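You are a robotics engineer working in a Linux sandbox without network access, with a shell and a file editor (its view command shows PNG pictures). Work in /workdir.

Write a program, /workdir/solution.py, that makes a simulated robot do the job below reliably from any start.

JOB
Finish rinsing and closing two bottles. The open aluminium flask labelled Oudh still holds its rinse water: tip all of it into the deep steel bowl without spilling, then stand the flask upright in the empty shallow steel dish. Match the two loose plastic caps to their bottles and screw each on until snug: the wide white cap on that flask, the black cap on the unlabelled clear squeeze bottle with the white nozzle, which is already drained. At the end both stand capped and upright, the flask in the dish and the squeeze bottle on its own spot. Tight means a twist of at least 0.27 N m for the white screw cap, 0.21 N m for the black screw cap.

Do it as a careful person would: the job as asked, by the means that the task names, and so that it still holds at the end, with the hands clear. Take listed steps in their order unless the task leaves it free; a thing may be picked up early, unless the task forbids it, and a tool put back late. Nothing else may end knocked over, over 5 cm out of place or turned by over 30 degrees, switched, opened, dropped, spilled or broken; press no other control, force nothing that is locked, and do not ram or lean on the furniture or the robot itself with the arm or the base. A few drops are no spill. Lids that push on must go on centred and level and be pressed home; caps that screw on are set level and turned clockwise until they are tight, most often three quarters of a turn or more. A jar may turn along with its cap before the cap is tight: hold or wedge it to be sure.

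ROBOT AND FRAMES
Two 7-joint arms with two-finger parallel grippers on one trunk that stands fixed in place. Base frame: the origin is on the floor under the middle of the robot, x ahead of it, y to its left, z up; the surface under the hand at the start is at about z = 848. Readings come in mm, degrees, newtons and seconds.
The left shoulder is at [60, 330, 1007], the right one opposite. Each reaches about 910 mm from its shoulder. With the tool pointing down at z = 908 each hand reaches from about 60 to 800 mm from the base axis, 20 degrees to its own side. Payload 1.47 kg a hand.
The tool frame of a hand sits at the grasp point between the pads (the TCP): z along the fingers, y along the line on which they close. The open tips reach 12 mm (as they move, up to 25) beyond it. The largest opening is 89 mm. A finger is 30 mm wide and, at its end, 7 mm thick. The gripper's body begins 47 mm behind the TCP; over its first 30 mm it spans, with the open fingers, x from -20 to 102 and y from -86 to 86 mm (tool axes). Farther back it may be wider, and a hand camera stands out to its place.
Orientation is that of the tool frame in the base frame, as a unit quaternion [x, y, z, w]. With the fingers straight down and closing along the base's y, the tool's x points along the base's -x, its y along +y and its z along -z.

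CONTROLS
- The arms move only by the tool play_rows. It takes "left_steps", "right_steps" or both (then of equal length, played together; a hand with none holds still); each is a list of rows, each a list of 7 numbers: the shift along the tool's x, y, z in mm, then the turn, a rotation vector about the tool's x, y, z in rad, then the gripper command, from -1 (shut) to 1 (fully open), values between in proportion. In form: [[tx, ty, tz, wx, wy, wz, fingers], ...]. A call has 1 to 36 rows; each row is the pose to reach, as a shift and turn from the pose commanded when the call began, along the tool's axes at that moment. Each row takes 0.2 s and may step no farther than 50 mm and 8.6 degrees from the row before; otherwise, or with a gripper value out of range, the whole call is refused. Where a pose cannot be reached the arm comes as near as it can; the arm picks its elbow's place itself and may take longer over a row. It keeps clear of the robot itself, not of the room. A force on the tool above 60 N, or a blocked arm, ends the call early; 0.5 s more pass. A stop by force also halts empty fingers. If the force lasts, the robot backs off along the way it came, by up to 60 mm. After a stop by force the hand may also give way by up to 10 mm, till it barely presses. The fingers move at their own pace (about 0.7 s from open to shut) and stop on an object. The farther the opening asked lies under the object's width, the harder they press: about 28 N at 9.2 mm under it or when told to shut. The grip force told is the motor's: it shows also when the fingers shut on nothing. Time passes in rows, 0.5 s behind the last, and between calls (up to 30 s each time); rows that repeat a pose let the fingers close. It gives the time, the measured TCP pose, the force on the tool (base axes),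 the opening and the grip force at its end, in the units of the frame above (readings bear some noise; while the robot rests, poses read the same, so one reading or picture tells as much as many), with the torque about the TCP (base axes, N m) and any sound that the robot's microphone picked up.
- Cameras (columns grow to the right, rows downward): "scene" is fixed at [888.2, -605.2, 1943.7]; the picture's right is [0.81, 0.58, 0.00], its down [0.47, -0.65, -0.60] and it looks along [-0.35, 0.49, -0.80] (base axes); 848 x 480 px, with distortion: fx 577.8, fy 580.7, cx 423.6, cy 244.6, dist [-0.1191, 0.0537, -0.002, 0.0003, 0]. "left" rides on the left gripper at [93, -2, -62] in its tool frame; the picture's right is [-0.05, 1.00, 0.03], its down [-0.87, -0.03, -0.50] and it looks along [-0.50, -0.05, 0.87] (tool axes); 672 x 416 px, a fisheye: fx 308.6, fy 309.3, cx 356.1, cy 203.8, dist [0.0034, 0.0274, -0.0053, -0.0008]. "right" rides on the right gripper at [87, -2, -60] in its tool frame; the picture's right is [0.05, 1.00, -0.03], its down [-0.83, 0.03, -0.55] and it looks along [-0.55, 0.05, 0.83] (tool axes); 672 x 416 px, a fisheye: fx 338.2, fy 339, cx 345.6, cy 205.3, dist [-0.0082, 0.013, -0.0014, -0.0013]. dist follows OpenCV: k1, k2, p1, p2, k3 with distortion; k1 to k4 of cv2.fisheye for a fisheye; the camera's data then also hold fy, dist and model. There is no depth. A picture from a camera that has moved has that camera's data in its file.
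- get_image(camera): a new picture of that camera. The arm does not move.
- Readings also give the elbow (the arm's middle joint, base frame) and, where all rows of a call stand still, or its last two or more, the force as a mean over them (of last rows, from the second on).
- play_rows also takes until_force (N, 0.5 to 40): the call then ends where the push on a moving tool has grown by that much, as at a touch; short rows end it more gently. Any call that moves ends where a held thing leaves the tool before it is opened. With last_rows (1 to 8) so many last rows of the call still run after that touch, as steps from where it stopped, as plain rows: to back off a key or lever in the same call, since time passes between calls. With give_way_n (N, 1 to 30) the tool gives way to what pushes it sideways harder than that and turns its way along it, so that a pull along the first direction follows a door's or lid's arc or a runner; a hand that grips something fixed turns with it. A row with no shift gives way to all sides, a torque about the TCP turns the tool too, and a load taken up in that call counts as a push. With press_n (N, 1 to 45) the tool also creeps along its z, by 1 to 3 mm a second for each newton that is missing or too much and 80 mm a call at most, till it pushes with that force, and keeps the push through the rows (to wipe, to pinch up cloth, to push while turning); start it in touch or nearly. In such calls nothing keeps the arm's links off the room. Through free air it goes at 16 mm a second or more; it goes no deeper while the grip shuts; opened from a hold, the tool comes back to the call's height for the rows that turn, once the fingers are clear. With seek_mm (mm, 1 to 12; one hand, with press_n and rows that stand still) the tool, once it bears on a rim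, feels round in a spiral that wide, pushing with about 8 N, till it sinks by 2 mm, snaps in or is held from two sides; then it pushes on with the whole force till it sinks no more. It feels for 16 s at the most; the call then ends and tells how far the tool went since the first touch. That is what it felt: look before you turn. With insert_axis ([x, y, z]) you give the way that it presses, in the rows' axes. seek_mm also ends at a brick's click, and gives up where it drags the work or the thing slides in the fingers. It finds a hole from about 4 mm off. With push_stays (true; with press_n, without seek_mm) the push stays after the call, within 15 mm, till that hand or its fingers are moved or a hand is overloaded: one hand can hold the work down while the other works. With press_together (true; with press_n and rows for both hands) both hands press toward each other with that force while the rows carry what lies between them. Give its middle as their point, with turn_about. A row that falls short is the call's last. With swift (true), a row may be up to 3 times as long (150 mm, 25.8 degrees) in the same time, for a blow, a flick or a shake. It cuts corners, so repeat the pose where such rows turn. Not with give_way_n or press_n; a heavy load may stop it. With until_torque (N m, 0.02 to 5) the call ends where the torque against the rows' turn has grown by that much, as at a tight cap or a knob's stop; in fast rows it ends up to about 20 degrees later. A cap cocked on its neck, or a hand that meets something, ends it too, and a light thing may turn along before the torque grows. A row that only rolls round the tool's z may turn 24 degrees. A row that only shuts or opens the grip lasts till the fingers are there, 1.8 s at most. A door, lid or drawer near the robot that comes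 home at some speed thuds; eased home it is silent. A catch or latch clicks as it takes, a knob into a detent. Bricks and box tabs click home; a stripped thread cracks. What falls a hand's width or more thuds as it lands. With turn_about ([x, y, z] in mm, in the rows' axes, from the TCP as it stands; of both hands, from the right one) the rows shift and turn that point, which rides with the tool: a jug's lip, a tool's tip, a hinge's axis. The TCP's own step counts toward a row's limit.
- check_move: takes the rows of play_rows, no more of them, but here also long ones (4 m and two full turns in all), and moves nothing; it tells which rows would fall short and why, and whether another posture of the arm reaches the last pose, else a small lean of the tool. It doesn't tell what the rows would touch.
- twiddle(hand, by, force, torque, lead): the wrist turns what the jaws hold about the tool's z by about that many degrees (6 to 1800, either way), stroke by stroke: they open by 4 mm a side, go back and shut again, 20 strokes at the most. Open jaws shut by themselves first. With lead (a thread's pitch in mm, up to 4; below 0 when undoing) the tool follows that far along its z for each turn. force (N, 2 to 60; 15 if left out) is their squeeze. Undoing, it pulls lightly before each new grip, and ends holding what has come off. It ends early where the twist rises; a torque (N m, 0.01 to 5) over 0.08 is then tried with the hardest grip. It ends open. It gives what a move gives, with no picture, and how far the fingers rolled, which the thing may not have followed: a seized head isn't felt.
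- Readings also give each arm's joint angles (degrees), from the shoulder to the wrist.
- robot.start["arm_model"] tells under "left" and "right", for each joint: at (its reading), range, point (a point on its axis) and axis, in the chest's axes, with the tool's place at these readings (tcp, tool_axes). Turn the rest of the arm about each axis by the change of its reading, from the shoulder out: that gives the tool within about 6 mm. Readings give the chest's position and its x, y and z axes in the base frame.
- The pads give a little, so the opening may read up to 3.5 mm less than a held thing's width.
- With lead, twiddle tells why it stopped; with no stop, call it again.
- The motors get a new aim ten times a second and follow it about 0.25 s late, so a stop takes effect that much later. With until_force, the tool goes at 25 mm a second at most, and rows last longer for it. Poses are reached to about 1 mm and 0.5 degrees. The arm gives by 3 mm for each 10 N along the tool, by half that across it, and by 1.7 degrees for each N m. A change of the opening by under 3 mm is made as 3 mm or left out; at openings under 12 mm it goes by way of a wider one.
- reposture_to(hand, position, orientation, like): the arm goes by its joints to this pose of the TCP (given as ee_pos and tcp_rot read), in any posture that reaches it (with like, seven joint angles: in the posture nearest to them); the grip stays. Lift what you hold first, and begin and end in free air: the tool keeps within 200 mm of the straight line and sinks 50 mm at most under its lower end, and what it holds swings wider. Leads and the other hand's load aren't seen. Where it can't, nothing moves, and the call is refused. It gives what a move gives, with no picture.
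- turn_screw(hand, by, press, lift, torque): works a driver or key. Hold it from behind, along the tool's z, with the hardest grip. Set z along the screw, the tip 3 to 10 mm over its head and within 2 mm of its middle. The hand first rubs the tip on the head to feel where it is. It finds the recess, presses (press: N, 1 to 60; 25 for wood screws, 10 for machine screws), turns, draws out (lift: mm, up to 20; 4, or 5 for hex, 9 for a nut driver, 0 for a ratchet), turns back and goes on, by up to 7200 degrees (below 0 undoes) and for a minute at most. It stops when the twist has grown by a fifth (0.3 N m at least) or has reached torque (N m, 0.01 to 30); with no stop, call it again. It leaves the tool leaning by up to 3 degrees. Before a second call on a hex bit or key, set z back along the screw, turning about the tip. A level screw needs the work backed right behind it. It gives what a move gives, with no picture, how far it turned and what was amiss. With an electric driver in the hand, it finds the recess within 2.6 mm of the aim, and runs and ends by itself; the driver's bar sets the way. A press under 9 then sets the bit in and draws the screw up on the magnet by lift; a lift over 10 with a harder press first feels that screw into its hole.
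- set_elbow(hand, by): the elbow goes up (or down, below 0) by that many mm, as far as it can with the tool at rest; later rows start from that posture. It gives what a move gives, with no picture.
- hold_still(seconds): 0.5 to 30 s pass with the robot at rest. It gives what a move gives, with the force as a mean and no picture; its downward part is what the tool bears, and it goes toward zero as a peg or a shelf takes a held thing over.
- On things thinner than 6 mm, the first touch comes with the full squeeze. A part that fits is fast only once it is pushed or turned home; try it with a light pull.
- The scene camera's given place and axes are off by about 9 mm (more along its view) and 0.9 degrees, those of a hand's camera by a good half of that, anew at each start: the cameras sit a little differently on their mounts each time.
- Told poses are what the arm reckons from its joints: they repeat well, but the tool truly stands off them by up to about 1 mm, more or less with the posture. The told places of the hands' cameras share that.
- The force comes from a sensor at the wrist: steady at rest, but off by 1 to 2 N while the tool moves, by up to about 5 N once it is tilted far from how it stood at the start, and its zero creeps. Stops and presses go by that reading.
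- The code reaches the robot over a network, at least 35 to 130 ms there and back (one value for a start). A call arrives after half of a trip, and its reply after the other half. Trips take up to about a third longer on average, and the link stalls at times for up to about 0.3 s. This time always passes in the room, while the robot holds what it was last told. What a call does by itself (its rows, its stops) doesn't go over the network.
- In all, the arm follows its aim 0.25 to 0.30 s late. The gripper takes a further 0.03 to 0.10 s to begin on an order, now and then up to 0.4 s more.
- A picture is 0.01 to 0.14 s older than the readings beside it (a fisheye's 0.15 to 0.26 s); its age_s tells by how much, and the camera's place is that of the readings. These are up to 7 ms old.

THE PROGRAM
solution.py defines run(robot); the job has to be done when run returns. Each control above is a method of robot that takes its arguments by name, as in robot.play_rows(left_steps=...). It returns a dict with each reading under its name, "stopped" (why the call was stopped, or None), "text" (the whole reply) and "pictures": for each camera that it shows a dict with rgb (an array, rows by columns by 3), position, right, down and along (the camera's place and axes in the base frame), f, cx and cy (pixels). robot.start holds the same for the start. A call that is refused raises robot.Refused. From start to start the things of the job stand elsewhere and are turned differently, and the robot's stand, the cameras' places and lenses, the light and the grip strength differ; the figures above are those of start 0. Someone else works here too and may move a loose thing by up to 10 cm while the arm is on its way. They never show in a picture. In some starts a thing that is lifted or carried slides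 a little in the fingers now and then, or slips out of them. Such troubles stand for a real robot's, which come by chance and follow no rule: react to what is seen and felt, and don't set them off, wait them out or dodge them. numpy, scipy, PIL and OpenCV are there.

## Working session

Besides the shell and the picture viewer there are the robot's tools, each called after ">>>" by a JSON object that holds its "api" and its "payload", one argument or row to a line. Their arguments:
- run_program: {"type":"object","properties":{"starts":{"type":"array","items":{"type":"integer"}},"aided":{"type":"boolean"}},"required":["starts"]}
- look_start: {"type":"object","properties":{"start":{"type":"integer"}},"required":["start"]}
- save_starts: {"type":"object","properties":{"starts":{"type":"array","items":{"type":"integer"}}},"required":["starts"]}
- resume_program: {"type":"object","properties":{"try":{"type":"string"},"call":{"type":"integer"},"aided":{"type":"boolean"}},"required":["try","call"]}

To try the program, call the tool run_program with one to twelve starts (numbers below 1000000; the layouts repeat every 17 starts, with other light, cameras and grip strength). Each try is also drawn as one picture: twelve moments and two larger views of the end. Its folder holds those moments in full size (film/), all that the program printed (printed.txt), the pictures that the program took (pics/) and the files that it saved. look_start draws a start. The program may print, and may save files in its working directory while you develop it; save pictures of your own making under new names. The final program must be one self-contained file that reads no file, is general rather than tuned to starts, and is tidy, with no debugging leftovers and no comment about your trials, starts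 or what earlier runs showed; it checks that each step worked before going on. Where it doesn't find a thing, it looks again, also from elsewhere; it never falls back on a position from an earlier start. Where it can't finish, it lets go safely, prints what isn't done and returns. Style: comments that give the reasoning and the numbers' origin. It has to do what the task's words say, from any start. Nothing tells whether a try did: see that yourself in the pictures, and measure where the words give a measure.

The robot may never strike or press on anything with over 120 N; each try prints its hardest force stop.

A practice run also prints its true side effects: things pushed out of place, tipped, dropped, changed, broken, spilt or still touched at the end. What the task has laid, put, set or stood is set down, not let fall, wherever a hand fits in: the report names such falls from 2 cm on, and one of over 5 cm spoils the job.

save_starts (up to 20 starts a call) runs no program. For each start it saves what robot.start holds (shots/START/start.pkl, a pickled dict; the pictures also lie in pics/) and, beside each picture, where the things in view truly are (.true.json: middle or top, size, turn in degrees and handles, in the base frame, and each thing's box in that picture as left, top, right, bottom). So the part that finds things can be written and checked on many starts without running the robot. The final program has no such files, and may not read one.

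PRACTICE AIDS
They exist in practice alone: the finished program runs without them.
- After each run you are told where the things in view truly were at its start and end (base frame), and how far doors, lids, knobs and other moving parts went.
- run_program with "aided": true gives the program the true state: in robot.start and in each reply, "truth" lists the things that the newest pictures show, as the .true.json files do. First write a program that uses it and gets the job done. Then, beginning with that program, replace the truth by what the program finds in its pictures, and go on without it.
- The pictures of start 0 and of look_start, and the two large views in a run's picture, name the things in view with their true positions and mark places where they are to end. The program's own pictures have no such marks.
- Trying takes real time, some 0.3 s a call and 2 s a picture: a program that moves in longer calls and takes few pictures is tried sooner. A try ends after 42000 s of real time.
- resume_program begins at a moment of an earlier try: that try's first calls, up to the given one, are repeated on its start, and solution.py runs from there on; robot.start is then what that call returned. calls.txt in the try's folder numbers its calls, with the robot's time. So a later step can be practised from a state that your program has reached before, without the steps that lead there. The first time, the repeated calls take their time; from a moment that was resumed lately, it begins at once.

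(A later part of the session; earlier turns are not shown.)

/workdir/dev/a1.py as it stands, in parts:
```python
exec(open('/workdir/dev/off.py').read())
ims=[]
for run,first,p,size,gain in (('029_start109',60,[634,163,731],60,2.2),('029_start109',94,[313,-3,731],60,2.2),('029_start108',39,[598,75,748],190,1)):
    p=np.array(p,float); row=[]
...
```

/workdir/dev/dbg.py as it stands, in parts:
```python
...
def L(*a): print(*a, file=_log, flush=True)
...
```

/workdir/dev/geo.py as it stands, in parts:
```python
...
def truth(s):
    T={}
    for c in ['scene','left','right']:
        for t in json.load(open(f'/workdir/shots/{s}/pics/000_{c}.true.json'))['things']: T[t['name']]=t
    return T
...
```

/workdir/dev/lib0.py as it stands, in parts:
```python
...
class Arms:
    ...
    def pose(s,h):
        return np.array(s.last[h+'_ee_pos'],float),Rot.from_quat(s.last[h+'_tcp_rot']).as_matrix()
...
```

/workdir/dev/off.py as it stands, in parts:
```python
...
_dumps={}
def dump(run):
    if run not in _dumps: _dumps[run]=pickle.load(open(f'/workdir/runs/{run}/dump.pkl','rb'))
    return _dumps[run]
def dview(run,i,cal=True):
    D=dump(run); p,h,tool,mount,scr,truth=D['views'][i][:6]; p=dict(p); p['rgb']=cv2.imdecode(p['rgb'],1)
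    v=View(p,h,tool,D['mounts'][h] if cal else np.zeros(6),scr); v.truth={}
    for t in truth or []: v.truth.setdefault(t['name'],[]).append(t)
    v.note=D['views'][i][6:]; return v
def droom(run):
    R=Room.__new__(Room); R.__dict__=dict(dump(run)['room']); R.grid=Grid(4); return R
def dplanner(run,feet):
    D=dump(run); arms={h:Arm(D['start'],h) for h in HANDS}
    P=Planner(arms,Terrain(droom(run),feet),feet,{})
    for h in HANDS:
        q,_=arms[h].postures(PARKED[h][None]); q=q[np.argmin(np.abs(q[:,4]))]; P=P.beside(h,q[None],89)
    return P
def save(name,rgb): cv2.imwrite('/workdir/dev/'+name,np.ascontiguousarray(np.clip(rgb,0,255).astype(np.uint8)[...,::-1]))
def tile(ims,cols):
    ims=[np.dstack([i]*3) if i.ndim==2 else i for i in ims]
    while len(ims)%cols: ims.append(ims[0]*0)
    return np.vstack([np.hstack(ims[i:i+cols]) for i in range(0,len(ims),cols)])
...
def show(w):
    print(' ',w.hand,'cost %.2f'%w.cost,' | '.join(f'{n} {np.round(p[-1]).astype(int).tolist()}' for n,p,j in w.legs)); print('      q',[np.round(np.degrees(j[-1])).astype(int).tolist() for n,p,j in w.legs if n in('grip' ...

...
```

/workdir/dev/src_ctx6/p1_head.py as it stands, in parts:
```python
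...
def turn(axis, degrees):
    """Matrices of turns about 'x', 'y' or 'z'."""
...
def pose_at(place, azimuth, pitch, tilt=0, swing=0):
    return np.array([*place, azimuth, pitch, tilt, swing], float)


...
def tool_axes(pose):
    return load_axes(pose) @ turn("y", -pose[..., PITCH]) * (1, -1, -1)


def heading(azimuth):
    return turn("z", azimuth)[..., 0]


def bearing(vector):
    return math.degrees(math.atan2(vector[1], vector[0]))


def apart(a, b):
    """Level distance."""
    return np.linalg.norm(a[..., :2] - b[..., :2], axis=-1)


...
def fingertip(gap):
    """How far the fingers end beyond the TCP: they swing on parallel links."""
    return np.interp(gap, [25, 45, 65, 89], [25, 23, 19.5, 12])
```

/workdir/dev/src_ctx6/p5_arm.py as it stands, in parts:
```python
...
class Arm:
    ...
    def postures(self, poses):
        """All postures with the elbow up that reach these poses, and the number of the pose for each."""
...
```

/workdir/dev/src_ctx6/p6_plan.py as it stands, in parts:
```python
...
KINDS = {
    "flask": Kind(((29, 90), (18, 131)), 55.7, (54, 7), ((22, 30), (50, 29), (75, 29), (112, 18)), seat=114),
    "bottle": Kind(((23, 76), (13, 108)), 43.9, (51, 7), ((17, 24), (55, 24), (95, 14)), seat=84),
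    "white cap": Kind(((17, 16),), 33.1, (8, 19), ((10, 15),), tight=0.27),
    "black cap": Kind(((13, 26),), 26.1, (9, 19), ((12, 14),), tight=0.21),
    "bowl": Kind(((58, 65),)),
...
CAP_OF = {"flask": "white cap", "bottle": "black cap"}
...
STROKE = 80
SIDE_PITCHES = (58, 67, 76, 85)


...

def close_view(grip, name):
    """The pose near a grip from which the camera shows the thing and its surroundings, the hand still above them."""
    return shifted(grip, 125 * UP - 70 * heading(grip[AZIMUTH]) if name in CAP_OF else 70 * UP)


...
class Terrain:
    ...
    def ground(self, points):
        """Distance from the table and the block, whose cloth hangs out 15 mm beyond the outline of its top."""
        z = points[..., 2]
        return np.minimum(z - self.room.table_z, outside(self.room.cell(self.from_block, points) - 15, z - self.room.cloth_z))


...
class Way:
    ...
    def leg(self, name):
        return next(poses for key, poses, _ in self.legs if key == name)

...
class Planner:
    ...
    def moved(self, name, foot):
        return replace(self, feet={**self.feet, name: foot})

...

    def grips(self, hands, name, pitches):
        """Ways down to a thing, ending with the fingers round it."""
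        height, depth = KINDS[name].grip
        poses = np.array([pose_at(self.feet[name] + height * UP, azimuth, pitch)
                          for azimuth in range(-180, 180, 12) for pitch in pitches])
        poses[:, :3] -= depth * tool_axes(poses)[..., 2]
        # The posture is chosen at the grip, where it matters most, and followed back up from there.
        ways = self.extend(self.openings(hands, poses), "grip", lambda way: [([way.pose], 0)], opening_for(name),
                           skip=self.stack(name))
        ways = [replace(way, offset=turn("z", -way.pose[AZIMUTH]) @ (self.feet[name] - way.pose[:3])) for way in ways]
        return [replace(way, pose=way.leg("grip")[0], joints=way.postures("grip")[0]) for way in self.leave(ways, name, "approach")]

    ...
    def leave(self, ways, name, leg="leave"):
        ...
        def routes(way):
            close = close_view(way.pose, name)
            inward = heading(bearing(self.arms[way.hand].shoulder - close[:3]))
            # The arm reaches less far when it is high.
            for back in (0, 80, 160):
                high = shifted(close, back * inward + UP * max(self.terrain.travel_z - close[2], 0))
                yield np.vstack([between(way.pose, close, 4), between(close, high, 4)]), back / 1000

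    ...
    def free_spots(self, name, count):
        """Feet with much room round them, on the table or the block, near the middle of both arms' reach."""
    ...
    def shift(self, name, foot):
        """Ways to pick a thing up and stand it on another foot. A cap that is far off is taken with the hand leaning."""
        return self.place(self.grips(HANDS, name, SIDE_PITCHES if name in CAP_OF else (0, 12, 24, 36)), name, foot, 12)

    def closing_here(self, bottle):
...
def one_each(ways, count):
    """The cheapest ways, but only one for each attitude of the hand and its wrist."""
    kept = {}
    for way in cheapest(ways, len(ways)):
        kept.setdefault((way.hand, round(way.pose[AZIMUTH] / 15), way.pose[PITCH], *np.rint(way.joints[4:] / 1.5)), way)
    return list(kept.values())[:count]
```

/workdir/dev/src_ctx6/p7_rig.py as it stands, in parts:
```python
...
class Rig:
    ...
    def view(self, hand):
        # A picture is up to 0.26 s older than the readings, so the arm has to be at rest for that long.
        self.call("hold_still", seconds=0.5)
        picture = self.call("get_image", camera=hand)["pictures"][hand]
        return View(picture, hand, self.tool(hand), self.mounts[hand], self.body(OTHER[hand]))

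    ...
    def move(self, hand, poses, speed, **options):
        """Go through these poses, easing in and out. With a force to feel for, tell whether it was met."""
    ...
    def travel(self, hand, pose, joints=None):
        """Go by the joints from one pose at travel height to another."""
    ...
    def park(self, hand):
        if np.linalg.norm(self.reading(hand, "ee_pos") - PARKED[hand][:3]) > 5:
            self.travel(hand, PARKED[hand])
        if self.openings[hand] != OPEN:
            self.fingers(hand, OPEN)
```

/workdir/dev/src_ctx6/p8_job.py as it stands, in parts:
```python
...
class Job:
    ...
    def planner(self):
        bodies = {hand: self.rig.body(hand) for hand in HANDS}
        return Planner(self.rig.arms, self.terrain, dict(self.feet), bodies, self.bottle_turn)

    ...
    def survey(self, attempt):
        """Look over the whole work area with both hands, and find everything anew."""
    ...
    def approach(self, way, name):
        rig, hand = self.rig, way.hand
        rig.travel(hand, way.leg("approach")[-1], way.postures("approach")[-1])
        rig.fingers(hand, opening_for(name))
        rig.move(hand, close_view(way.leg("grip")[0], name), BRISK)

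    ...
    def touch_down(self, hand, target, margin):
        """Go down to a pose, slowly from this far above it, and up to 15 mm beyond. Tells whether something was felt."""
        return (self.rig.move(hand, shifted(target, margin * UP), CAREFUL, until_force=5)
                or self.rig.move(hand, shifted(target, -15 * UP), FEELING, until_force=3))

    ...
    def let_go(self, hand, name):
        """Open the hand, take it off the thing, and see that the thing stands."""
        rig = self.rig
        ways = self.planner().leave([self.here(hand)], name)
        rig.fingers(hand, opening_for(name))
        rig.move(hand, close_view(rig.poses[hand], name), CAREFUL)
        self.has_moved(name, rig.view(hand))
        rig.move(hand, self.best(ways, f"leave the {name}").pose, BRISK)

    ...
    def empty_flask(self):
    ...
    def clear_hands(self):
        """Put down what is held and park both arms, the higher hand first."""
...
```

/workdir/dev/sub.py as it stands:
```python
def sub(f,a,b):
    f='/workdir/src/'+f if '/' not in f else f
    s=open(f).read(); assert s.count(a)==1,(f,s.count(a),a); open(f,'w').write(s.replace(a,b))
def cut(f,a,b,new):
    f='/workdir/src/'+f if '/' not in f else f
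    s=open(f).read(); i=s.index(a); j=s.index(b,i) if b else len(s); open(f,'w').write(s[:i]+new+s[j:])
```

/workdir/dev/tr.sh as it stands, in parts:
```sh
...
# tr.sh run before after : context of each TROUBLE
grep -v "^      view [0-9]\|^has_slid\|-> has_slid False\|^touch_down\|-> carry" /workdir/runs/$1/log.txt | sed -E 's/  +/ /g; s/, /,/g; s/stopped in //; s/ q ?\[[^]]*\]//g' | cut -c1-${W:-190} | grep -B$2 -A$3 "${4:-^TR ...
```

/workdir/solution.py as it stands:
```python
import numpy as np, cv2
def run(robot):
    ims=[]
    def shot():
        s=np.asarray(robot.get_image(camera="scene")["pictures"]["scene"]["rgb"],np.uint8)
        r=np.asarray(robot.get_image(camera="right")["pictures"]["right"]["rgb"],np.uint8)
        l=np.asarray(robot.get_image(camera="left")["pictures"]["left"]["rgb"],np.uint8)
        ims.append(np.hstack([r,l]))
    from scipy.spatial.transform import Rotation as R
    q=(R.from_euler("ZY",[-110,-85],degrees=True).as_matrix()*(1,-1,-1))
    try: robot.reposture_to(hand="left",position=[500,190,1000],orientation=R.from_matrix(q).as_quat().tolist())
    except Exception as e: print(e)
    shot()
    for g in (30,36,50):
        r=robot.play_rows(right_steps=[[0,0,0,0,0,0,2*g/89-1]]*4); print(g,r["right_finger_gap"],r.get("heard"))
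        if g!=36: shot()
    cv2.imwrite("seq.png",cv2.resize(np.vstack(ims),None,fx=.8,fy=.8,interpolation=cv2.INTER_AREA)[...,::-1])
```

>>> {"api": "resume_program", "payload": {
  "try": "029_start108",
  "call": 207
}}

```text
start 108: the program ran to its end; ended at 460 s after 13 calls; force stops 0; side effects: oudh flask/cap is still touched; picture: runs/030_start108/film.png
truly, at the start (base frame, mm): aluminium flask middle [706.0, 28.0, 779.0], turned 83.0 degrees; steel wash bowl middle [616.0, -144.0, 751.0], turned -87.0 degrees; steel drip dish middle [813.0, -5.0, 727.0], turned 83.0 degrees; plain plastic bottle middle [373.0, -154.0, 894.0], turned 83.0 degrees; white nozzle middle [373.0, -154.0, 940.0], turned 83.0 degrees; roll-on bottle middle [345.0, 40.0, 881.0], turned 83.0 degrees; roller plug middle [358.0, -62.0, 854.0], turned -51.0 degrees; black screw cap middle [436.0, -212.0, 861.0], turned 83.0 degrees; atomiser button middle [447.0, 329.0, 816.0], slid to -0.0 (shut 0.0, open 6.0); oil pump middle [388.0, 453.0, 907.0], slid to -0.0 (shut 0.0, open 13.0); glass stirring rod middle [310.0, 355.0, 778.0], turned 136.0 degrees; rose water atomiser middle [447.0, 329.0, 761.0], turned 101.0 degrees; steel tumbler middle [320.0, 345.0, 753.0], turned 136.0 degrees
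truly, at the end (base frame, mm): aluminium flask middle [444.0, -14.0, 912.0], turned 138.0 degrees; steel wash bowl middle [616.0, -144.0, 751.0], turned -87.0 degrees; steel drip dish middle [813.0, -5.0, 727.0], turned 83.0 degrees; plain plastic bottle middle [373.0, -154.0, 894.0], turned 83.0 degrees; white screw cap middle [467.0, -31.0, 962.0], turned 116.0 degrees; roll-on bottle middle [345.0, 40.0, 881.0], turned 83.0 degrees; roller plug middle [358.0, -62.0, 854.0], turned -51.0 degrees; white nozzle middle [373.0, -154.0, 940.0], turned 83.0 degrees; black screw cap middle [436.0, -212.0, 861.0], turned 83.0 degrees; atomiser button middle [447.0, 329.0, 816.0], slid to -0.0 (shut 0.0, open 6.0); rose water atomiser middle [447.0, 329.0, 761.0], turned 101.0 degrees; small steel funnel middle [580.0, 259.0, 738.0], turned 70.0 degrees; oil pump middle [388.0, 453.0, 907.0], slid to -0.0 (shut 0.0, open 13.0); small glass beaker middle [670.0, 289.0, 747.0], turned 141.0 degrees; glass stirring rod middle [310.0, 355.0, 778.0], turned 136.0 degrees; steel tumbler middle [320.0, 345.0, 753.0], turned 136.0 degrees
truly, parts that move: atomiser button slides from 0 (shut) to 6 (open) mm: -0 at the start, -0 to -0 on the way, -0 at the end; oil pump slides from 0 (shut) to 13 (open) mm: -0 at the start, -0 to -0 on the way, -0 at the end; kitchen scale tare button slides from 0 (shut) to 2 (open) mm: -0 at the start, -0 to -0 on the way, -0 at the end; gift case lid turns from 0 (shut) to 105 (open) degrees: -0 at the start, -0 to -0 on the way, -0 at the end; syringe plunger slides from 0 (shut) to 58 (open) mm: -0 at the start, -0 to -0 on the way, -0 at the end
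30 29.5 None
36 35.6 None
50 49.7 None
```

View /workdir/runs/030_start108/seq.png

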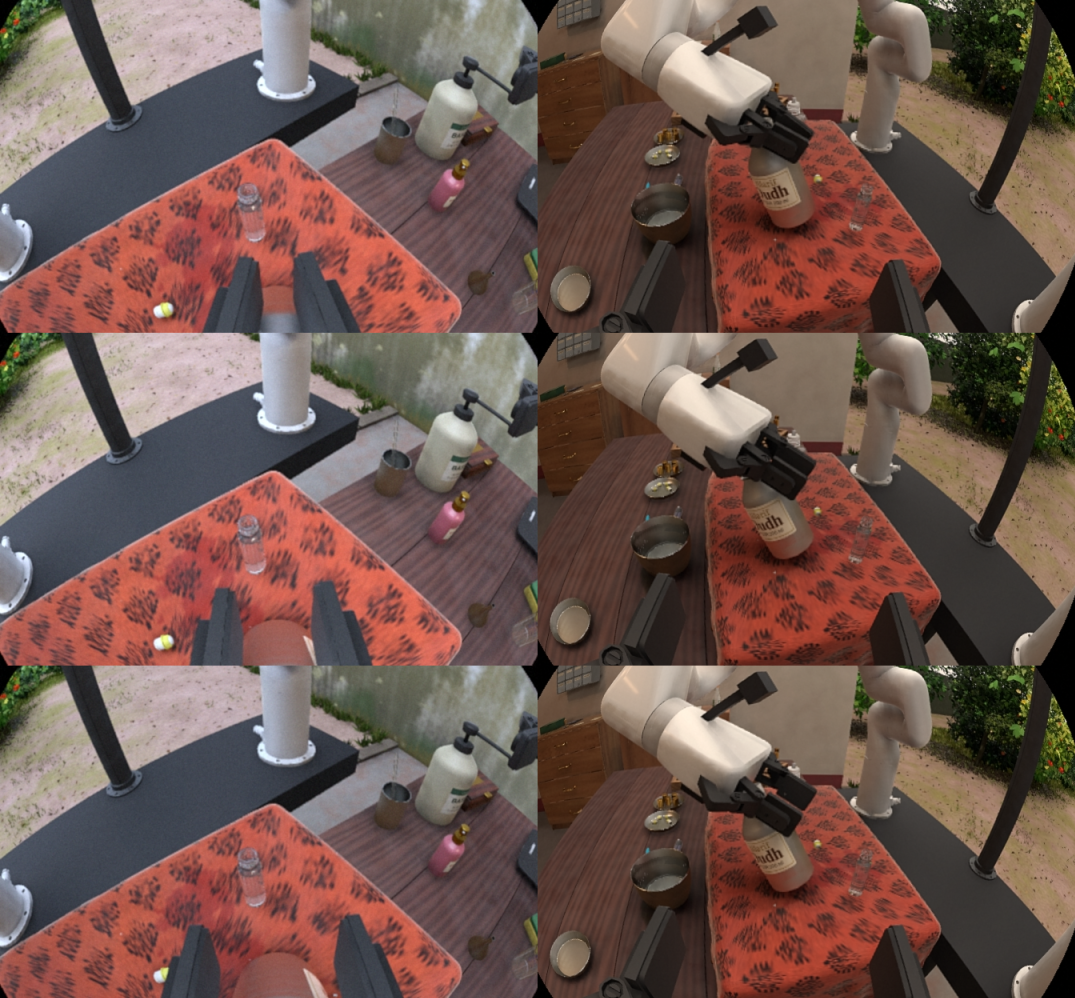

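```bash
cd /workdir && cat dev/sub.py dev/build.sh && cat > dev/e1.py <<'E'
exec(open('/workdir/dev/sub.py').read())
sub('p6_plan.py','''SIDE_PITCHES = (58, 67, 76, 85)
''','''# The hand's pitches for a standing bottle, for a cap, and, a quarter turn back from the first, for what lies on its side.
SIDE_PITCHES, TOP_PITCHES, BACK_PITCHES = (58, 67, 76, 85), (0, 12, 24, 36), (-32, -23, -14, -5)
''')
sub('p6_plan.py','''def close_view(grip, name):''','''def close_view(grip):''')
sub('p6_plan.py','''heading(grip[AZIMUTH]) if name in CAP_OF else 70 * UP)''','''heading(grip[AZIMUTH]) if grip[PITCH] - grip[TILT] > 40 else 70 * UP)''')
cut('p6_plan.py','    def grips(self, hands, name, pitches):','        poses[:, :3] -= depth','''    def grips(self, hands, name, pitches, azimuths=range(-180, 180, 12)):
        """Ways down to a thing, ending with the fingers round it."""
        (height, depth), width = KINDS[name].grip, KINDS[name].width
        poses = np.array([pose_at(self.feet[name], azimuth, pitch) for azimuth in azimuths for pitch in pitches])
        pitch = np.radians(poses[:, PITCH])
        # The fingertips' lower corners stay 3 mm over the ground.
        lowest = (fingertip(width) - depth) * np.cos(pitch) + 15 * np.abs(np.sin(pitch)) + 3
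        poses[:, 2] += np.maximum(np.where(pitch < 0, min(height, width / 2), height), lowest)
''')
sub('p6_plan.py','close = close_view(way.pose, name)','close = close_view(way.pose)')
sub('p6_plan.py','else (0, 12, 24, 36)), name, foot, 12)\n','''else TOP_PITCHES), name, foot, 12)

    def righting(self, name, top):
        """Ways to take a fallen thing and to set it on a free spot, with where its top then points; the best first.

        In between, the hand's pitch changes by a quarter turn. Where it lies too tight for that, it is only moved.
        """
        pitches = BACK_PITCHES + TOP_PITCHES + SIDE_PITCHES
        azimuths = bearing(top) + np.arange(0, 360, 12 if top[2] else 180)
        takes = one_each(self.grips(HANDS, name, BACK_PITCHES if name in CAP_OF else pitches, azimuths), 150)
        choices = []
        for spot in self.free_spots(name, 2):
            puts = one_each(self.moved(name, spot).grips(HANDS, name, pitches), 1000)
            again = {put.pose[AZIMUTH] % 360: put.cost for put in puts[::-1] if put.pose[PITCH] == BACK_PITCHES[0]}
            for take, put in itertools.product(takes, puts):
                if take.hand == put.hand and (put.pose[PITCH] - take.pose[PITCH]) % 90 == 0:
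                    after = np.round(tool_axes(put.pose) @ tool_axes(take.pose).T @ top, 6)
                    # What does not stand yet has to be taken again, once or twice, and has to lie well for that.
                    rest = {1: 0, 0: 5 + again.get(round(bearing(after)) % 360, 6), -1: 12}[after[2]]
                    choices.append((take.cost + put.cost + rest, take, put, after))
        return [choice[1:] for choice in sorted(choices, key=lambda choice: choice[0])]
''')
sub('p8_job.py','close_view(way.leg("grip")[0], name)','close_view(way.leg("grip")[0])')
sub('p8_job.py','close_view(rig.poses[hand], name)','close_view(rig.poses[hand])')
E
python dev/e1.py && cat > dev/a2.py <<'E'
exec(open('/workdir/dev/off.py').read())
for run,name,foot,top in (('029_start109','black cap',[634,163,718.5],heading(-75)),('029_start109','black cap',[634,163,718.5],heading(105)),('029_start109','black cap',[634,163,718.5],-UP),('029_start108','flask',[604,82,719.4],heading(-125))):
    feet=dict(dump(run)['feet']); feet[name]=np.array(foot,float); P=dplanner(run,dict(dump(run)['feet'])); P=replace(P,feet=feet)
    t=time.time(); r=P.righting(name,top); print(run,name,top,len(r),'%.1fs'%(time.time()-t))
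    if r: show(r[0][0]); show(r[0][1]); print(r[0][2])
E
python dev/a2.py
```

```text
def sub(f,a,b):
    f='/workdir/src/'+f if '/' not in f else f
    s=open(f).read(); assert s.count(a)==1,(f,s.count(a),a); open(f,'w').write(s.replace(a,b))
def cut(f,a,b,new):
    f='/workdir/src/'+f if '/' not in f else f
    s=open(f).read(); i=s.index(a); j=s.index(b,i) if b else len(s); open(f,'w').write(s[:i]+new+s[j:])
#!/bin/bash
cd /workdir; cat src/p*.py > solution.py; [ "$1" = final ] || cat dev/dbg.py >> solution.py; python -c "import ast;ast.parse(open('/workdir/solution.py').read())"; wc -l solution.py
029_start109 black cap [ 0.26 -0.97  0.  ] 387 2.2s
  left cost 12.49 grip [632, 170, 750, -75, 24, 0, 0] | approach [632, 170, 1096, -75, 24, 0, 0]
      q [[11, 37, 0, 106, 42, 33, -99]]
  left cost 0.40 grip [560, -121, 750, -120, 24, 0, 0] | approach [500, -68, 1096, -120, 24, 0, 0]
      q [[35, 55, 0, 73, 30, 54, -103]]
[-0.5  -0.87  0.  ]
029_start109 black cap [-0.26  0.97  0.  ] 387 2.3s
  left cost 12.32 grip [632, 170, 750, 105, -23, 0, 0] | approach [632, 170, 1096, 105, -23, 0, 0]
      q [[11, 37, 0, 106, 40, 33, 83]]
  left cost 0.38 grip [551, -134, 750, -132, -23, 0, 0] | approach [493, -79, 1096, -132, -23, 0, 0]
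      q [[50, 60, 0, 63, -26, 63, -69]]
[-0.67 -0.74  0.  ]
029_start109 black cap [-0. -0. -1.] 3576 3.2s
  right cost 6.52 grip [624, 161, 751, -168, -32, 0, 0] | approach [624, 161, 1096, -168, -32, 0, 0]
      q [[43, 57, 0, 76, -41, 24, -114]]
  right cost 2.75 grip [545, -140, 747, 48, 58, 0, 0] | approach [498, -192, 1096, 48, 58, 0, 0]
      q [[12, 28, 0, 134, 134, 44, -165]]
[0.67 0.74 0.  ]
029_start108 flask [-0.57 -0.82  0.  ] 262 3.1s
  left cost 9.44 grip [606, 85, 753, 55, -32, 0, 0] | approach [606, 85, 1097, 55, -32, 0, 0]
      q [[14, 50, 0, 81, 33, 65, 51]]
  left cost 0.26 grip [432, 0, 881, 0, -32, 0, 0] | approach [372, 53, 1097, 0, -32, 0, 0]
      q [[33, 32, 0, 88, 17, 88, 29]]
[-1. -0. -0.]
```

```bash
cd /workdir && cat > dev/stage.py <<'E'

def _turn(job, name, take, put):
    rig, hand = job.rig, take.hand
    L("TURN", name, take.hand, take.pose, put.pose, "%.1f %.1f" % (take.cost, put.cost))
    job.take(take, name)
    rig.move(hand, take.leg("approach"), CAREFUL)
    rig.view(hand)
    rig.travel(hand, put.leg("approach")[-1], put.postures("approach")[-1])
    rig.move(hand, close_view(put.pose), CAREFUL)
    if not job.touch_down(hand, put.pose, 25): print("no touch", name)
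    job.feet[name] = put.foot()
    job.let_go(hand, name)
    job.park()
def _stage(job, name, top, want, cloth):
    P = job.planner(); room = job.terrain.room; allp = BACK_PITCHES + TOP_PITCHES + SIDE_PITCHES
    az = bearing(top) + np.arange(0, 360, 12 if top[2] else 180)
    takes = one_each(P.grips(HANDS, name, (SIDE_PITCHES if top[2] else BACK_PITCHES) if name in CAP_OF else allp, az), 150)
    spots = P.free_spots(name, 30); spots = [s for s in spots if (s[2] > room.table_z + 50) == cloth][:2] or spots[:2]
    ch = []
    for s in spots:
        for put in P.moved(name, s).grips(HANDS, name, allp):
            for take in takes:
                if take.hand == put.hand and (put.pose[PITCH] - take.pose[PITCH]) % 90 == 0:
                    after = np.round(tool_axes(put.pose) @ tool_axes(take.pose).T @ top, 6)
                    if after[2] == want: ch.append((take.cost + put.cost, take, put, after))
    _, take, put, after = min(ch, key=lambda c: c[0])
    _turn(job, name, take, put); L("STAGED", name, job.feet[name], after, bearing(after), len(_views)); print(name, job.feet[name], after, len(_views))
    return after
def _run(robot):
    job = Job(robot); job.survey(0); job.empty_flask()
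    Job.has_moved = lambda *a, **k: False
    tops = {n: UP for n in ("flask", "bottle", "white cap", "black cap")}
    def look(i):
        Job.find = lambda self, name, *a: self.feet[name]
        print("survey from view", len(_views)); job.survey(i)
    for i, plan in enumerate(([("white cap", 0, False), ("black cap", 0, True), ("flask", 0, False), ("bottle", 0, True)],
                 [("bottle", 0, False), ("black cap", -1, False), ("white cap", -1, False), ("flask", 0, True)])):
        for name, want, cloth in plan:
            try: tops[name] = _stage(job, name, tops[name], want, cloth)
            except Exception as e: print("failed", name, repr(e)); job.clear_hands()
        look(i + 1)
E
dev/build.sh && cat dev/stage.py >> solution.py
```

```text
1656 solution.py
```

>>> {"api": "run_program", "payload": {
  "starts": [1,2],
  "aided": true
}}

```text
start 1: the program ran to its end; ended at 680 s after 352 calls; force stops 0; side effects: musk bottle tipped; musk bottle was pushed out of place; picture: runs/031_start1/film.png
truly, at the start (base frame, mm): aluminium flask middle [740.0, 70.0, 769.0], turned 97.0 degrees; steel wash bowl middle [705.0, -69.0, 741.0], turned -71.0 degrees; steel drip dish middle [852.0, 63.0, 717.0], turned 97.0 degrees; plain plastic bottle middle [459.0, -185.0, 884.0], turned 97.0 degrees; white nozzle middle [459.0, -185.0, 930.0], turned 97.0 degrees; roll-on bottle middle [386.0, -3.0, 871.0], turned 97.0 degrees; roller plug middle [423.0, -99.0, 844.0], turned -37.0 degrees; black screw cap middle [534.0, -227.0, 851.0], turned 97.0 degrees; oil pump middle [331.0, 408.0, 897.0], slid to -0.0 (shut 0.0, open 13.0); glass stirring rod middle [382.0, 271.0, 767.0], turned 131.0 degrees; atomiser button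 middle [523.0, 314.0, 806.0], slid to -0.0 (shut 0.0, open 6.0); steel tumbler middle [392.0, 260.0, 743.0], turned 131.0 degrees
truly, at the end (base frame, mm): aluminium flask middle [851.0, 64.0, 773.0], turned 113.0 degrees; steel wash bowl middle [705.0, -69.0, 741.0], turned -71.0 degrees; steel drip dish middle [852.0, 63.0, 717.0], turned 97.0 degrees; plain plastic bottle middle [691.0, 72.0, 730.0], turned -19.0 degrees; oil pump middle [331.0, 408.0, 897.0], slid to -0.0 (shut 0.0, open 13.0); pump bottle middle [317.0, 407.0, 790.0], turned 97.0 degrees; glass stirring rod middle [382.0, 271.0, 767.0], turned 131.0 degrees; atomiser button middle [523.0, 314.0, 806.0], slid to -0.0 (shut 0.0, open 6.0); gift case lid middle [316.0, 559.0, 744.0], turned to -0.0 degrees (shut 0.0, open 105.0); steel tumbler middle [392.0, 260.0, 743.0], turned 131.0 degrees; roller plug middle [423.0, -99.0, 844.0], turned -37.0 degrees
truly, parts that move: oil pump slides from 0 (shut) to 13 (open) mm: -0 at the start, -0 to -0 on the way, -0 at the end; atomiser button slides from 0 (shut) to 6 (open) mm: -0 at the start, -0 to -0 on the way, -0 at the end; kitchen scale tare button slides from 0 (shut) to 2 (open) mm: -0 at the start, -0 to -0 on the way, -0 at the end; gift case lid turns from 0 (shut) to 105 (open) degrees: -0 at the start, -0 to -0 on the way, -0 at the end; syringe plunger slides from 0 (shut) to 58 (open) mm: -0 at the start, -0 to -0 on the way, -0 at the end
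failed white cap Trouble('the fingers did not come down beside the white cap')
black cap [388.   -4.  837.2] [-0.1  1.  -0. ] 32
failed flask Trouble('reposture_to was refused: it found no way there; nothing moved')
bottle [500.  -68.  837.2] [ 1.   0.2 -0. ] 40
survey from view 40
bottle [692.   76.  709.3] [ 0.3  1.  -0. ] 61
failed black cap Trouble('the left hand does not hold the black cap: its opening reads 18 mm')
failed white cap ValueError('min() iterable argument is empty')
EXCEPTION ge(job, name, tops[name], want, cloth)
                      ~~~~~~^^^^^^^^^^^^^^^^^^^^^^^^^^^^^^^^^^^^
  File "solution.py", line 1682, in _stage
    _, take, put, after = min(ch, key=lambda c: c[0])
                          ~~~^^^^^^^^^^^^^^^^^^^^^^^^
ValueError: min() iterable argument is empty

failed flask Trouble('reposture_to was refused: it found no way there; nothing moved')
survey from view 67
robot 680 s, cpu 95 s, 466 MB

start 2: the program ran to its end; ended at 793 s after 372 calls; force stops 0; side effects: oudh flask tipped; picture: runs/031_start2/film.png
truly, at the start (base frame, mm): aluminium flask middle [557.0, -153.0, 775.0], turned -89.0 degrees; steel wash bowl middle [581.0, -10.0, 747.0], turned 106.0 degrees; steel drip dish middle [447.0, -136.0, 723.0], turned -89.0 degrees; plain plastic bottle middle [862.0, 74.0, 890.0], turned -89.0 degrees
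truly, at the end (base frame, mm): aluminium flask middle [313.0, -47.0, 743.0], turned -44.0 degrees; steel wash bowl middle [581.0, -10.0, 747.0], turned 106.0 degrees; steel drip dish middle [447.0, -136.0, 723.0], turned -89.0 degrees; plain plastic bottle middle [860.0, 73.0, 890.0], turned -94.0 degrees
truly, parts that move: syringe plunger slides from 0 (shut) to 58 (open) mm: -0 at the start, -0 to -0 on the way, -0 at the end; atomiser button slides from 0 (shut) to 6 (open) mm: -0 at the start, -0 to -0 on the way, -0 at the end; oil pump slides from 0 (shut) to 13 (open) mm: -0 at the start, -0 to -0 on the way, -0 at the end
white cap [392.  112.  714.9] [-0.1 -1.  -0. ] 32
failed black cap Trouble('reposture_to was refused: it found no way there; nothing moved')
failed flask Trouble('the right hand does not hold the flask: its opening reads 0 mm')
failed bottle Trouble('reposture_to was refused: it found no way there; nothing moved')
survey from view 44
failed bottle Trouble('reposture_to was refused: it found no way there; nothing moved')
failed black cap ValueError('min() iterable argument is empty')
EXCEPTION ge(job, name, tops[name], want, cloth)
                      ~~~~~~^^^^^^^^^^^^^^^^^^^^^^^^^^^^^^^^^^^^
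  File "solution.py", line 1682, in _stage
    _, take, put, after = min(ch, key=lambda c: c[0])
                          ~~~^^^^^^^^^^^^^^^^^^^^^^^^
ValueError: min() iterable argument is empty

failed white cap Trouble('reposture_to was refused: it found no way there; nothing moved')
failed flask Trouble('the right hand does not hold the flask: its opening reads 0 mm')
survey from view 70
robot 793 s, cpu 99 s, 442 MB
```

```bash
cd /workdir && for r in 031_start1 031_start2; do grep -v "view [0-9]\|TRUE\|refine\|has_moved\|^touch\|-> touch\|^approach" runs/$r/log.txt | sed -E 's/  +/ /g; s/, /,/g; s/stopped in //; s/ T \[[^]]*\]//' | cut -c1-175 | awk '/^TURN/{print} {a[NR%5]=$0} /^TROUBLE/{for(i=(/refused/?2:4);i>=0;i--) if(a[(NR-i)%5]!~/REFUSED/) print a[(NR-i)%5]}'; done
```

```text
TURN white cap left [736.8 170.5 737.8 324. 58. 0. 0. ] [705.1 110. 740.7 84. -32. 0. 0. ] 0.8 0.3
 103 t204 play_r l [679.7 211.6 862.8] yaw -36.0 F [0.4,-0.3,0.4] g 56.8 q [3,24,4,115,118,27,-139] 
 104 t206 hold_s l [679.9 211.6 863. ] yaw -36.0 F [0.2,-0.4,0.4] g 56.8 q [3,24,4,115,118,27,-139] 
 106 t208 play_r l [736.8 170.7 768.3] yaw -36.1 F [0.0,0.1,0.4] g 56.8 q [8,46,2,96,126,26,-146] 
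 107 t210 play_r l [737.9 169.6 754.6] yaw -36.1 F [0.0,-0.2,0.4] g 56.8 q [9,48,2,95,128,27,-147] {'until_force': 5} row 4 (left hand): the force on the tool changed by as mu
TROUBLE the fingers did not come down beside the white cap
TURN black cap right [ 539.6 -242.2 866.1 108. 58. 0. 0. ] [386.9 6. 869.3 96. -32. 0. 0. ] 0.2 0.2
TURN flask left [847.7 67.8 769.9 312. 67. 0. 0. ] [691.7 78.7 743.5 96. -23. 0. 0. ] 0.5 0.3
 142 t292 play_r l [ 800.5 119.9 1087.2] yaw -47.9 F [0.0,0.1,-0.5] g 56.8 q [12,30,-2,80,79,36,-93] 
 143 t293 hold_s l [ 800.5 120. 1087.1] yaw -48.0 F [0.0,0.1,-0.4] g 56.8 q [12,30,-2,80,79,36,-93] 
TROUBLE reposture_to was refused: it found no way there; nothing moved
TURN bottle right [ 461.6 -191.2 891.9 108. 58. 0. 0. ] [503.6 -67.2 867.8 12. -32. 0. 0. ] 0.0 0.2
TURN bottle left [500.6 -67.9 866.1 12. -5. 0. 0. ] [692.2 76.6 738.2 72. -5. 0. 0. ] 0.4 0.3
TURN black cap left [389.1 -14. 869.3 276. -32. 0. 0. ] [672.2 256.6 738.2 12. 58. 0. 0. ] 0.8 2.9
 262 t524 play_r l [389.1 -13.7 876.4] yaw -84.0 F [0.2,-0.5,0.8] g 49.6 q [52,29,2,93,-16,87,-24] {'until_force': 5} 
 263 t526 play_r l [389.4 -14.1 865.5] yaw -84.0 F [0.2,0.1,1.6] g 49.6 q [52,30,2,94,-16,85,-24] {'until_force': 3} row 11 (left hand): the force on the tool changed by as mu
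 264 t528 play_r l [389.2 -14.1 868.2] yaw -84.0 F [0.4,-0.3,0.6] g 49.6 q [52,29,2,94,-16,86,-24] 
 265 t529 play_r l [389.2 -14.1 868.1] yaw -84.0 F [0.6,-0.1,0.6] g 17.7 q [52,29,2,94,-16,86,-24] 
TROUBLE the left hand does not hold the black cap: its opening reads 18 mm
TURN flask left [848. 67.4 770.9 312. 58. 0. 0. ] [481.9 15.2 870.9 60. -32. 0. 0. ] 0.7 0.2
 279 t570 play_r l [ 800.6 119.3 1087.7] yaw -47.9 F [0.5,-0.4,0.2] g 56.8 q [14,32,-5,76,62,38,-76] 
 280 t571 hold_s l [ 800.7 119.3 1087.4] yaw -47.9 F [0.5,-0.4,0.1] g 56.8 q [14,32,-5,76,62,38,-77] 
TROUBLE reposture_to was refused: it found no way there; nothing moved
TURN white cap right [ 538.8 -251.9 746.3 264. -32. 0. 0. ] [390.3 96. 743.4 84. 58. 0. 0. ] 1.1 0.5
TURN black cap left [785.9 131.4 875.5 120. -32. 0. 0. ] [788.2 -7.4 872.4 12. 58. 0. 0. ] 0.3 0.3
 139 t302 play_r l [ 708.3 152.4 1092.8] yaw 119.8 F [0.2,-0.9,-0.5] g 25.1 q [11,24,-4,74,29,64,118] 
 140 t303 hold_s l [ 708.3 152.2 1092.9] yaw 119.8 F [0.4,-0.9,-0.1] g 25.1 q [11,24,-4,74,29,64,118] 
TROUBLE reposture_to was refused: it found no way there; nothing moved
TURN flask right [ 444.5 -131.5 775.6 300. 67. 0. 0. ] [353.8 -6. 749.2 48. -23. 0. 0. ] 0.2 0.1
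 165 t367 play_r r [ 409.7 -70.7 1093.7] yaw -60.1 F [-0.8,0.6,-1.0] g 55.9 q [59,11,7,101,-54,111,126] 
 166 t368 hold_s r [ 409.8 -70.7 1093.4] yaw -60.1 F [-1.1,0.5,-0.9] g 55.9 q [59,11,7,101,-54,111,126] 
 168 t372 repost r [ 353.9 -6.2 1094. ] yaw 48.1 F [-0.5,0.1,-0.2] g 55.9 q [46,14,2,77,0,112,0] 
 169 t375 play_r r [354. -5.6 918.4] yaw 47.9 F [-0.2,0.5,0.1] g 0.0 q [45,15,4,104,-1,84,0] row 14 (right hand): the held thing left the tool; the commanded pose is now the m
TROUBLE the right hand does not hold the flask: its opening reads 0 mm
TURN bottle left [857.6 78.4 898.2 312. 58. 0. 0. ] [805. 18.2 874. 144. -32. 0. 0. ] 0.4 0.6
 181 t406 play_r l [ 810.6 130.2 1093.9] yaw -48.0 F [0.3,-1.0,-0.5] g 43.2 q [12,33,-5,72,61,41,-75] 
 182 t407 hold_s l [ 810.6 130.3 1093.8] yaw -48.0 F [0.2,-1.0,-0.5] g 43.2 q [12,33,-5,72,61,41,-75] 
TROUBLE reposture_to was refused: it found no way there; nothing moved
TURN bottle left [855.3 72.6 897.2 12. 67. 0. 0. ] [ 477.3 88. 745.3 -180. -23. 0. 0. ] 0.4 0.5
 260 t547 play_r l [ 786.8 58.5 1093.7] yaw 12.1 F [0.4,-1.4,-0.7] g 43.2 q [25,32,2,78,-78,37,91] 
 261 t548 hold_s l [ 786.5 58.1 1094.3] yaw 12.0 F [0.5,-1.5,-0.7] g 43.2 q [25,32,2,77,-78,37,91] 
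TROUBLE reposture_to was refused: it found no way there; nothing moved
TURN white cap left [393.1 122. 746.3 84. -32. 0. 0. ] [431. 103.3 743.7 -72. 58. 0. 0. ] 0.3 0.3
 288 t614 play_r l [ 392.7 123.2 1093.9] yaw 83.7 F [0.6,-1.3,-0.5] g 33.2 q [16,-24,-2,126,32,76,91] 
 289 t615 hold_s l [ 392.6 123. 1093.9] yaw 83.7 F [0.6,-1.3,-0.4] g 33.2 q [16,-24,-2,126,32,76,91] 
TROUBLE reposture_to was refused: it found no way there; nothing moved
TURN flask right [ 448.3 -143. 776.6 96. 58. 0. 0. ] [ 816.3 -76. 877.7 -180. -32. 0. 0. ] 0.2 0.4
 306 t694 play_r r [ 455.2 -211.9 901.4] yaw 96.1 F [0.0,0.1,1.6] g 88.8 q [-2,7,-8,132,58,76,-140] 
 307 t696 hold_s r [ 455.4 -212.2 901.8] yaw 96.0 F [-0.1,0.2,1.5] g 88.8 q [-2,7,-8,132,58,76,-140] 
 309 t702 play_r r [ 448.4 -143.2 777.2] yaw 96.0 F [-0.2,0.1,1.4] g 88.3 q [3,24,-1,133,73,62,-154] {'until_force': 6} 
 310 t704 play_r r [ 448. -143.1 776.3] yaw 96.1 F [0.1,0.1,1.4] g 0.0 q [2,25,-1,132,73,63,-154] 
TROUBLE the right hand does not hold the flask: its opening reads 0 mm
```

```bash
cd /workdir && cat > dev/a1.py <<'E'
exec(open('/workdir/dev/off.py').read())
ims=[]
for run in ('031_start1','031_start2'):
    D=dump(run)
    for i,e in enumerate(D['views']):
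        n=e[6]
        if i>24 and 'survey' not in n['where']: print(run[-1],i,e[1][0],n['where'][-1:] ,[h for h in n['held'].values() if h],end='; ')
for run,i in [('031_start1',k) for k in (28,29,31,39,58,60,61)]+[('031_start2',k) for k in (30,31)]:
    im=cv2.resize(dview(run,i).rgb,None,fx=.66,fy=.66,interpolation=cv2.INTER_AREA); cv2.putText(im,run[-1]+':%d'%i,(60,20),0,.6,(255,255,0)); ims.append(im)
save('m.png',tile(ims,3))
E
python dev/a1.py
```

```text
1 25 l ['has_slid'] ['flask']; 1 26 r ['carry'] ['flask']; 1 27 l ['let_go'] []; 1 28 l ['take'] []; 1 29 r ['take'] []; 1 30 r [] ['black cap']; 1 31 r ['let_go'] []; 1 32 l ['take'] []; 1 33 l [] ['flask']; 1 34 l ['has_slid'] ['flask']; 1 35 l ['has_slid'] ['flask']; 1 36 l ['let_go'] []; 1 37 r ['take'] []; 1 38 r [] ['bottle']; 1 39 r ['let_go'] []; 1 58 l ['take'] []; 1 59 l [] ['bottle']; 1 60 l ['let_go'] []; 1 61 l ['take'] []; 1 62 l ['take'] []; 1 63 l [] ['flask']; 1 64 l ['has_slid'] ['flask']; 1 65 l ['has_slid'] ['flask']; 1 66 l ['let_go'] []; 2 25 r ['has_slid'] ['flask']; 2 26 r ['has_slid'] ['flask']; 2 27 l ['carry'] ['flask']; 2 28 r ['let_go'] []; 2 29 r ['take'] []; 2 30 r [] ['white cap']; 2 31 r ['let_go'] []; 2 32 l ['take'] []; 2 33 l [] ['black cap']; 2 34 l ['has_slid'] ['black cap']; 2 35 l ['has_slid'] ['black cap']; 2 36 l ['let_go'] []; 2 37 r ['take'] []; 2 38 r [] ['flask']; 2 39 l ['take'] []; 2 40 l [] ['bottle']; 2 41 l ['has_slid'] ['bottle']; 2 42 l ['has_slid'] ['bottle']; 2 43 l ['let_go'] []; 2 62 l ['take'] []; 2 63 l [] ['bottle']; 2 64 l ['has_slid'] ['bottle']; 2 65 l ['has_slid'] ['bottle']; 2 66 l ['let_go'] []; 2 67 l ['take'] []; 2 68 l [] ['white cap']; 2 69 r ['take'] []; 
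```

View /workdir/dev/m.png

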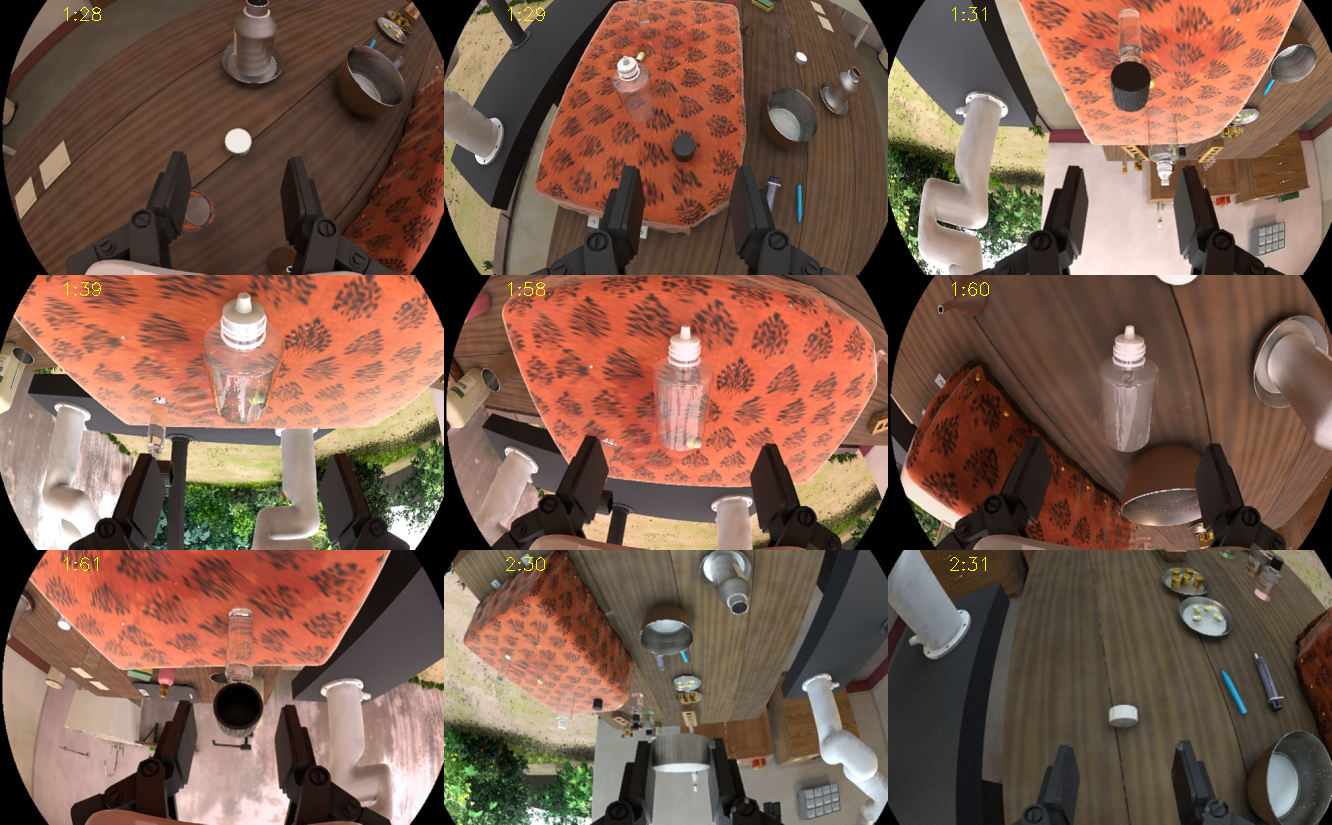

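```bash
cd /workdir && cat dev/geo.py | head -30; cat > dev/a3.py <<'E'
exec(open('/workdir/dev/off.py').read())
T=geo.truth(1); print({n:(t.get('size')) for n,t in T.items() if 'size' in t and any(k in n for k in ('roll','glass','beaker','plastic'))})
runs=sorted(os.path.basename(os.path.dirname(p)) for p in glob.glob('/workdir/runs/0[123]*/dump.pkl'))
seen={}
for run in runs: seen[int(run.split('start')[1])]=run
for s,run in sorted(seen.items()):
    try: R=droom(run)
    except Exception as e: continue
    T=geo.truth(s%17); out=[]
    f=T['aluminium flask']; b=T['plain plastic bottle']
    pos={'roll':np.array(b['centre'])+turn('z',b['yaw']-97)@[-73,182,0],'plug':np.array(b['centre'])+turn('z',b['yaw']-97)@[-36,86,0]}
    for n,t in T.items():
        if 'beaker' in n: pos['beaker']=np.array(t['centre'])
    for n,p in pos.items():
        m=(apart(R.grid.xy,p)<(25 if n=='beaker' else 14)); out.append('%s %d/%d'%(n,(R.rises[m]>0).sum(),R.rises[m].max()))
    print(run,*out,end=' | ' if s%2 else '\n'); _dumps.clear()
E
python dev/a3.py
```

```text
import numpy as np, cv2, json, pickle
from scipy.spatial.transform import Rotation as Rot
class Cam:
    def __init__(s,p):
        s.rgb=p.get('rgb'); s.pos=np.array(p['position'],float)
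        R=np.array([p['right'],p['down'],p['along']],float).T
        u,_,vt=np.linalg.svd(R); s.R=u@vt
        s.f=np.array([p['f'],p['fy']]); s.c=np.array([p['cx'],p['cy']]); s.k=np.array(p['dist'],float); s.fish=p['model']=='fisheye'
    def project(s,P):
        q=(np.asarray(P,float)-s.pos)@s.R
        x,y,z=q[...,0],q[...,1],q[...,2]; k=s.k
        if s.fish:
            r=np.hypot(x,y)+1e-9; t=np.arctan2(r,z); t2=t*t
            g=t*(1+t2*(k[0]+t2*(k[1]+t2*(k[2]+t2*k[3]))))/r
            return np.stack([x*g,y*g],-1)*s.f+s.c
        x=x/z;y=y/z;r2=x*x+y*y; g=1+r2*(k[0]+r2*(k[1]+r2*k[4]))
        return np.stack([x*g+2*k[2]*x*y+k[3]*(r2+2*x*x),y*g+k[2]*(r2+2*y*y)+2*k[3]*x*y],-1)*s.f+s.c
    def rays(s,uv):
        m=(np.asarray(uv,float)-s.c)/s.f; k=s.k
        if s.fish:
            rd=np.linalg.norm(m,axis=-1)+1e-9; t=rd.copy()
            for _ in range(12):
                t2=t*t; t=rd/(1+t2*(k[0]+t2*(k[1]+t2*(k[2]+t2*k[3]))))
            d=np.concatenate([m*(np.sin(t)/rd)[...,None],np.cos(t)[...,None]],-1)
        else:
            u=cv2.undistortPoints(m.reshape(-1,1,2),np.eye(3),k).reshape(m.shape)
            d=np.concatenate([u,np.ones(u.shape[:-1]+(1,))],-1); d/=np.linalg.norm(d,axis=-1,keepdims=True)
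        return d@s.R.T
    def on_plane(s,uv,z):
        d=s.rays(uv); return s.pos+d*((z-s.pos[2])/d[...,2])[...,None]
{'plain plastic bottle': [46.0, 46.0, 92.0], 'roll-on bottle': [18.0, 18.0, 66.0], 'roller plug': [12.0, 12.0, 16.0], 'glass stirring rod': [6.0, 6.0, 130.0]}
018_start0 roll 18/85 plug 11/19
031_start1 roll 14/151 plug 10/19 | 031_start2 roll 23/121 plug 8/19
015_start3 roll 0/0 plug 12/19 | 018_start4 roll 4/73 plug 11/19
016_start5 roll 13/67 plug 9/19 | 018_start6 roll 17/79 plug 9/13
016_start7 roll 14/79 plug 9/19 | 016_start8 roll 28/97 plug 11/19
016_start9 roll 8/73 plug 13/19 | 018_start10 roll 11/85 plug 11/13
019_start11 roll 12/79 plug 8/19 | 018_start12 roll 11/67 plug 11/19
018_start13 roll 9/67 plug 13/19 | 019_start14 roll 23/79 plug 10/19
019_start15 roll 20/79 plug 10/19 | 019_start16 roll 11/79 plug 11/19
019_start18 roll 20/79 plug 11/19
024_start19 roll 4/73 plug 8/19 | 019_start20 roll 20/91 plug 11/19
024_start21 roll 6/61 plug 16/19 | 024_start22 roll 4/73 plug 15/19
024_start24 roll 10/79 plug 7/13
024_start25 roll 15/91 plug 11/19 | 024_start26 roll 10/67 plug 11/19
027_start27 roll 10/79 plug 11/19 | 027_start28 roll 10/79 plug 12/19
027_start29 roll 8/79 plug 11/19 | 027_start30 roll 21/91 plug 10/19
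028_start101 roll 13/79 plug 8/19 | 028_start102 roll 23/79 plug 11/19
028_start103 roll 11/55 plug 12/19 | 028_start104 roll 12/91 plug 8/13
028_start105 roll 24/91 plug 13/19 | 029_start106 roll 9/61 plug 13/19
029_start107 roll 22/79 plug 11/19 | 029_start108 roll 4/67 plug 10/19
029_start109 roll 11/79 plug 11/19 | 029_start110 roll 0/0 plug 12/19
029_start111 roll 9/73 plug 11/19 | 
```

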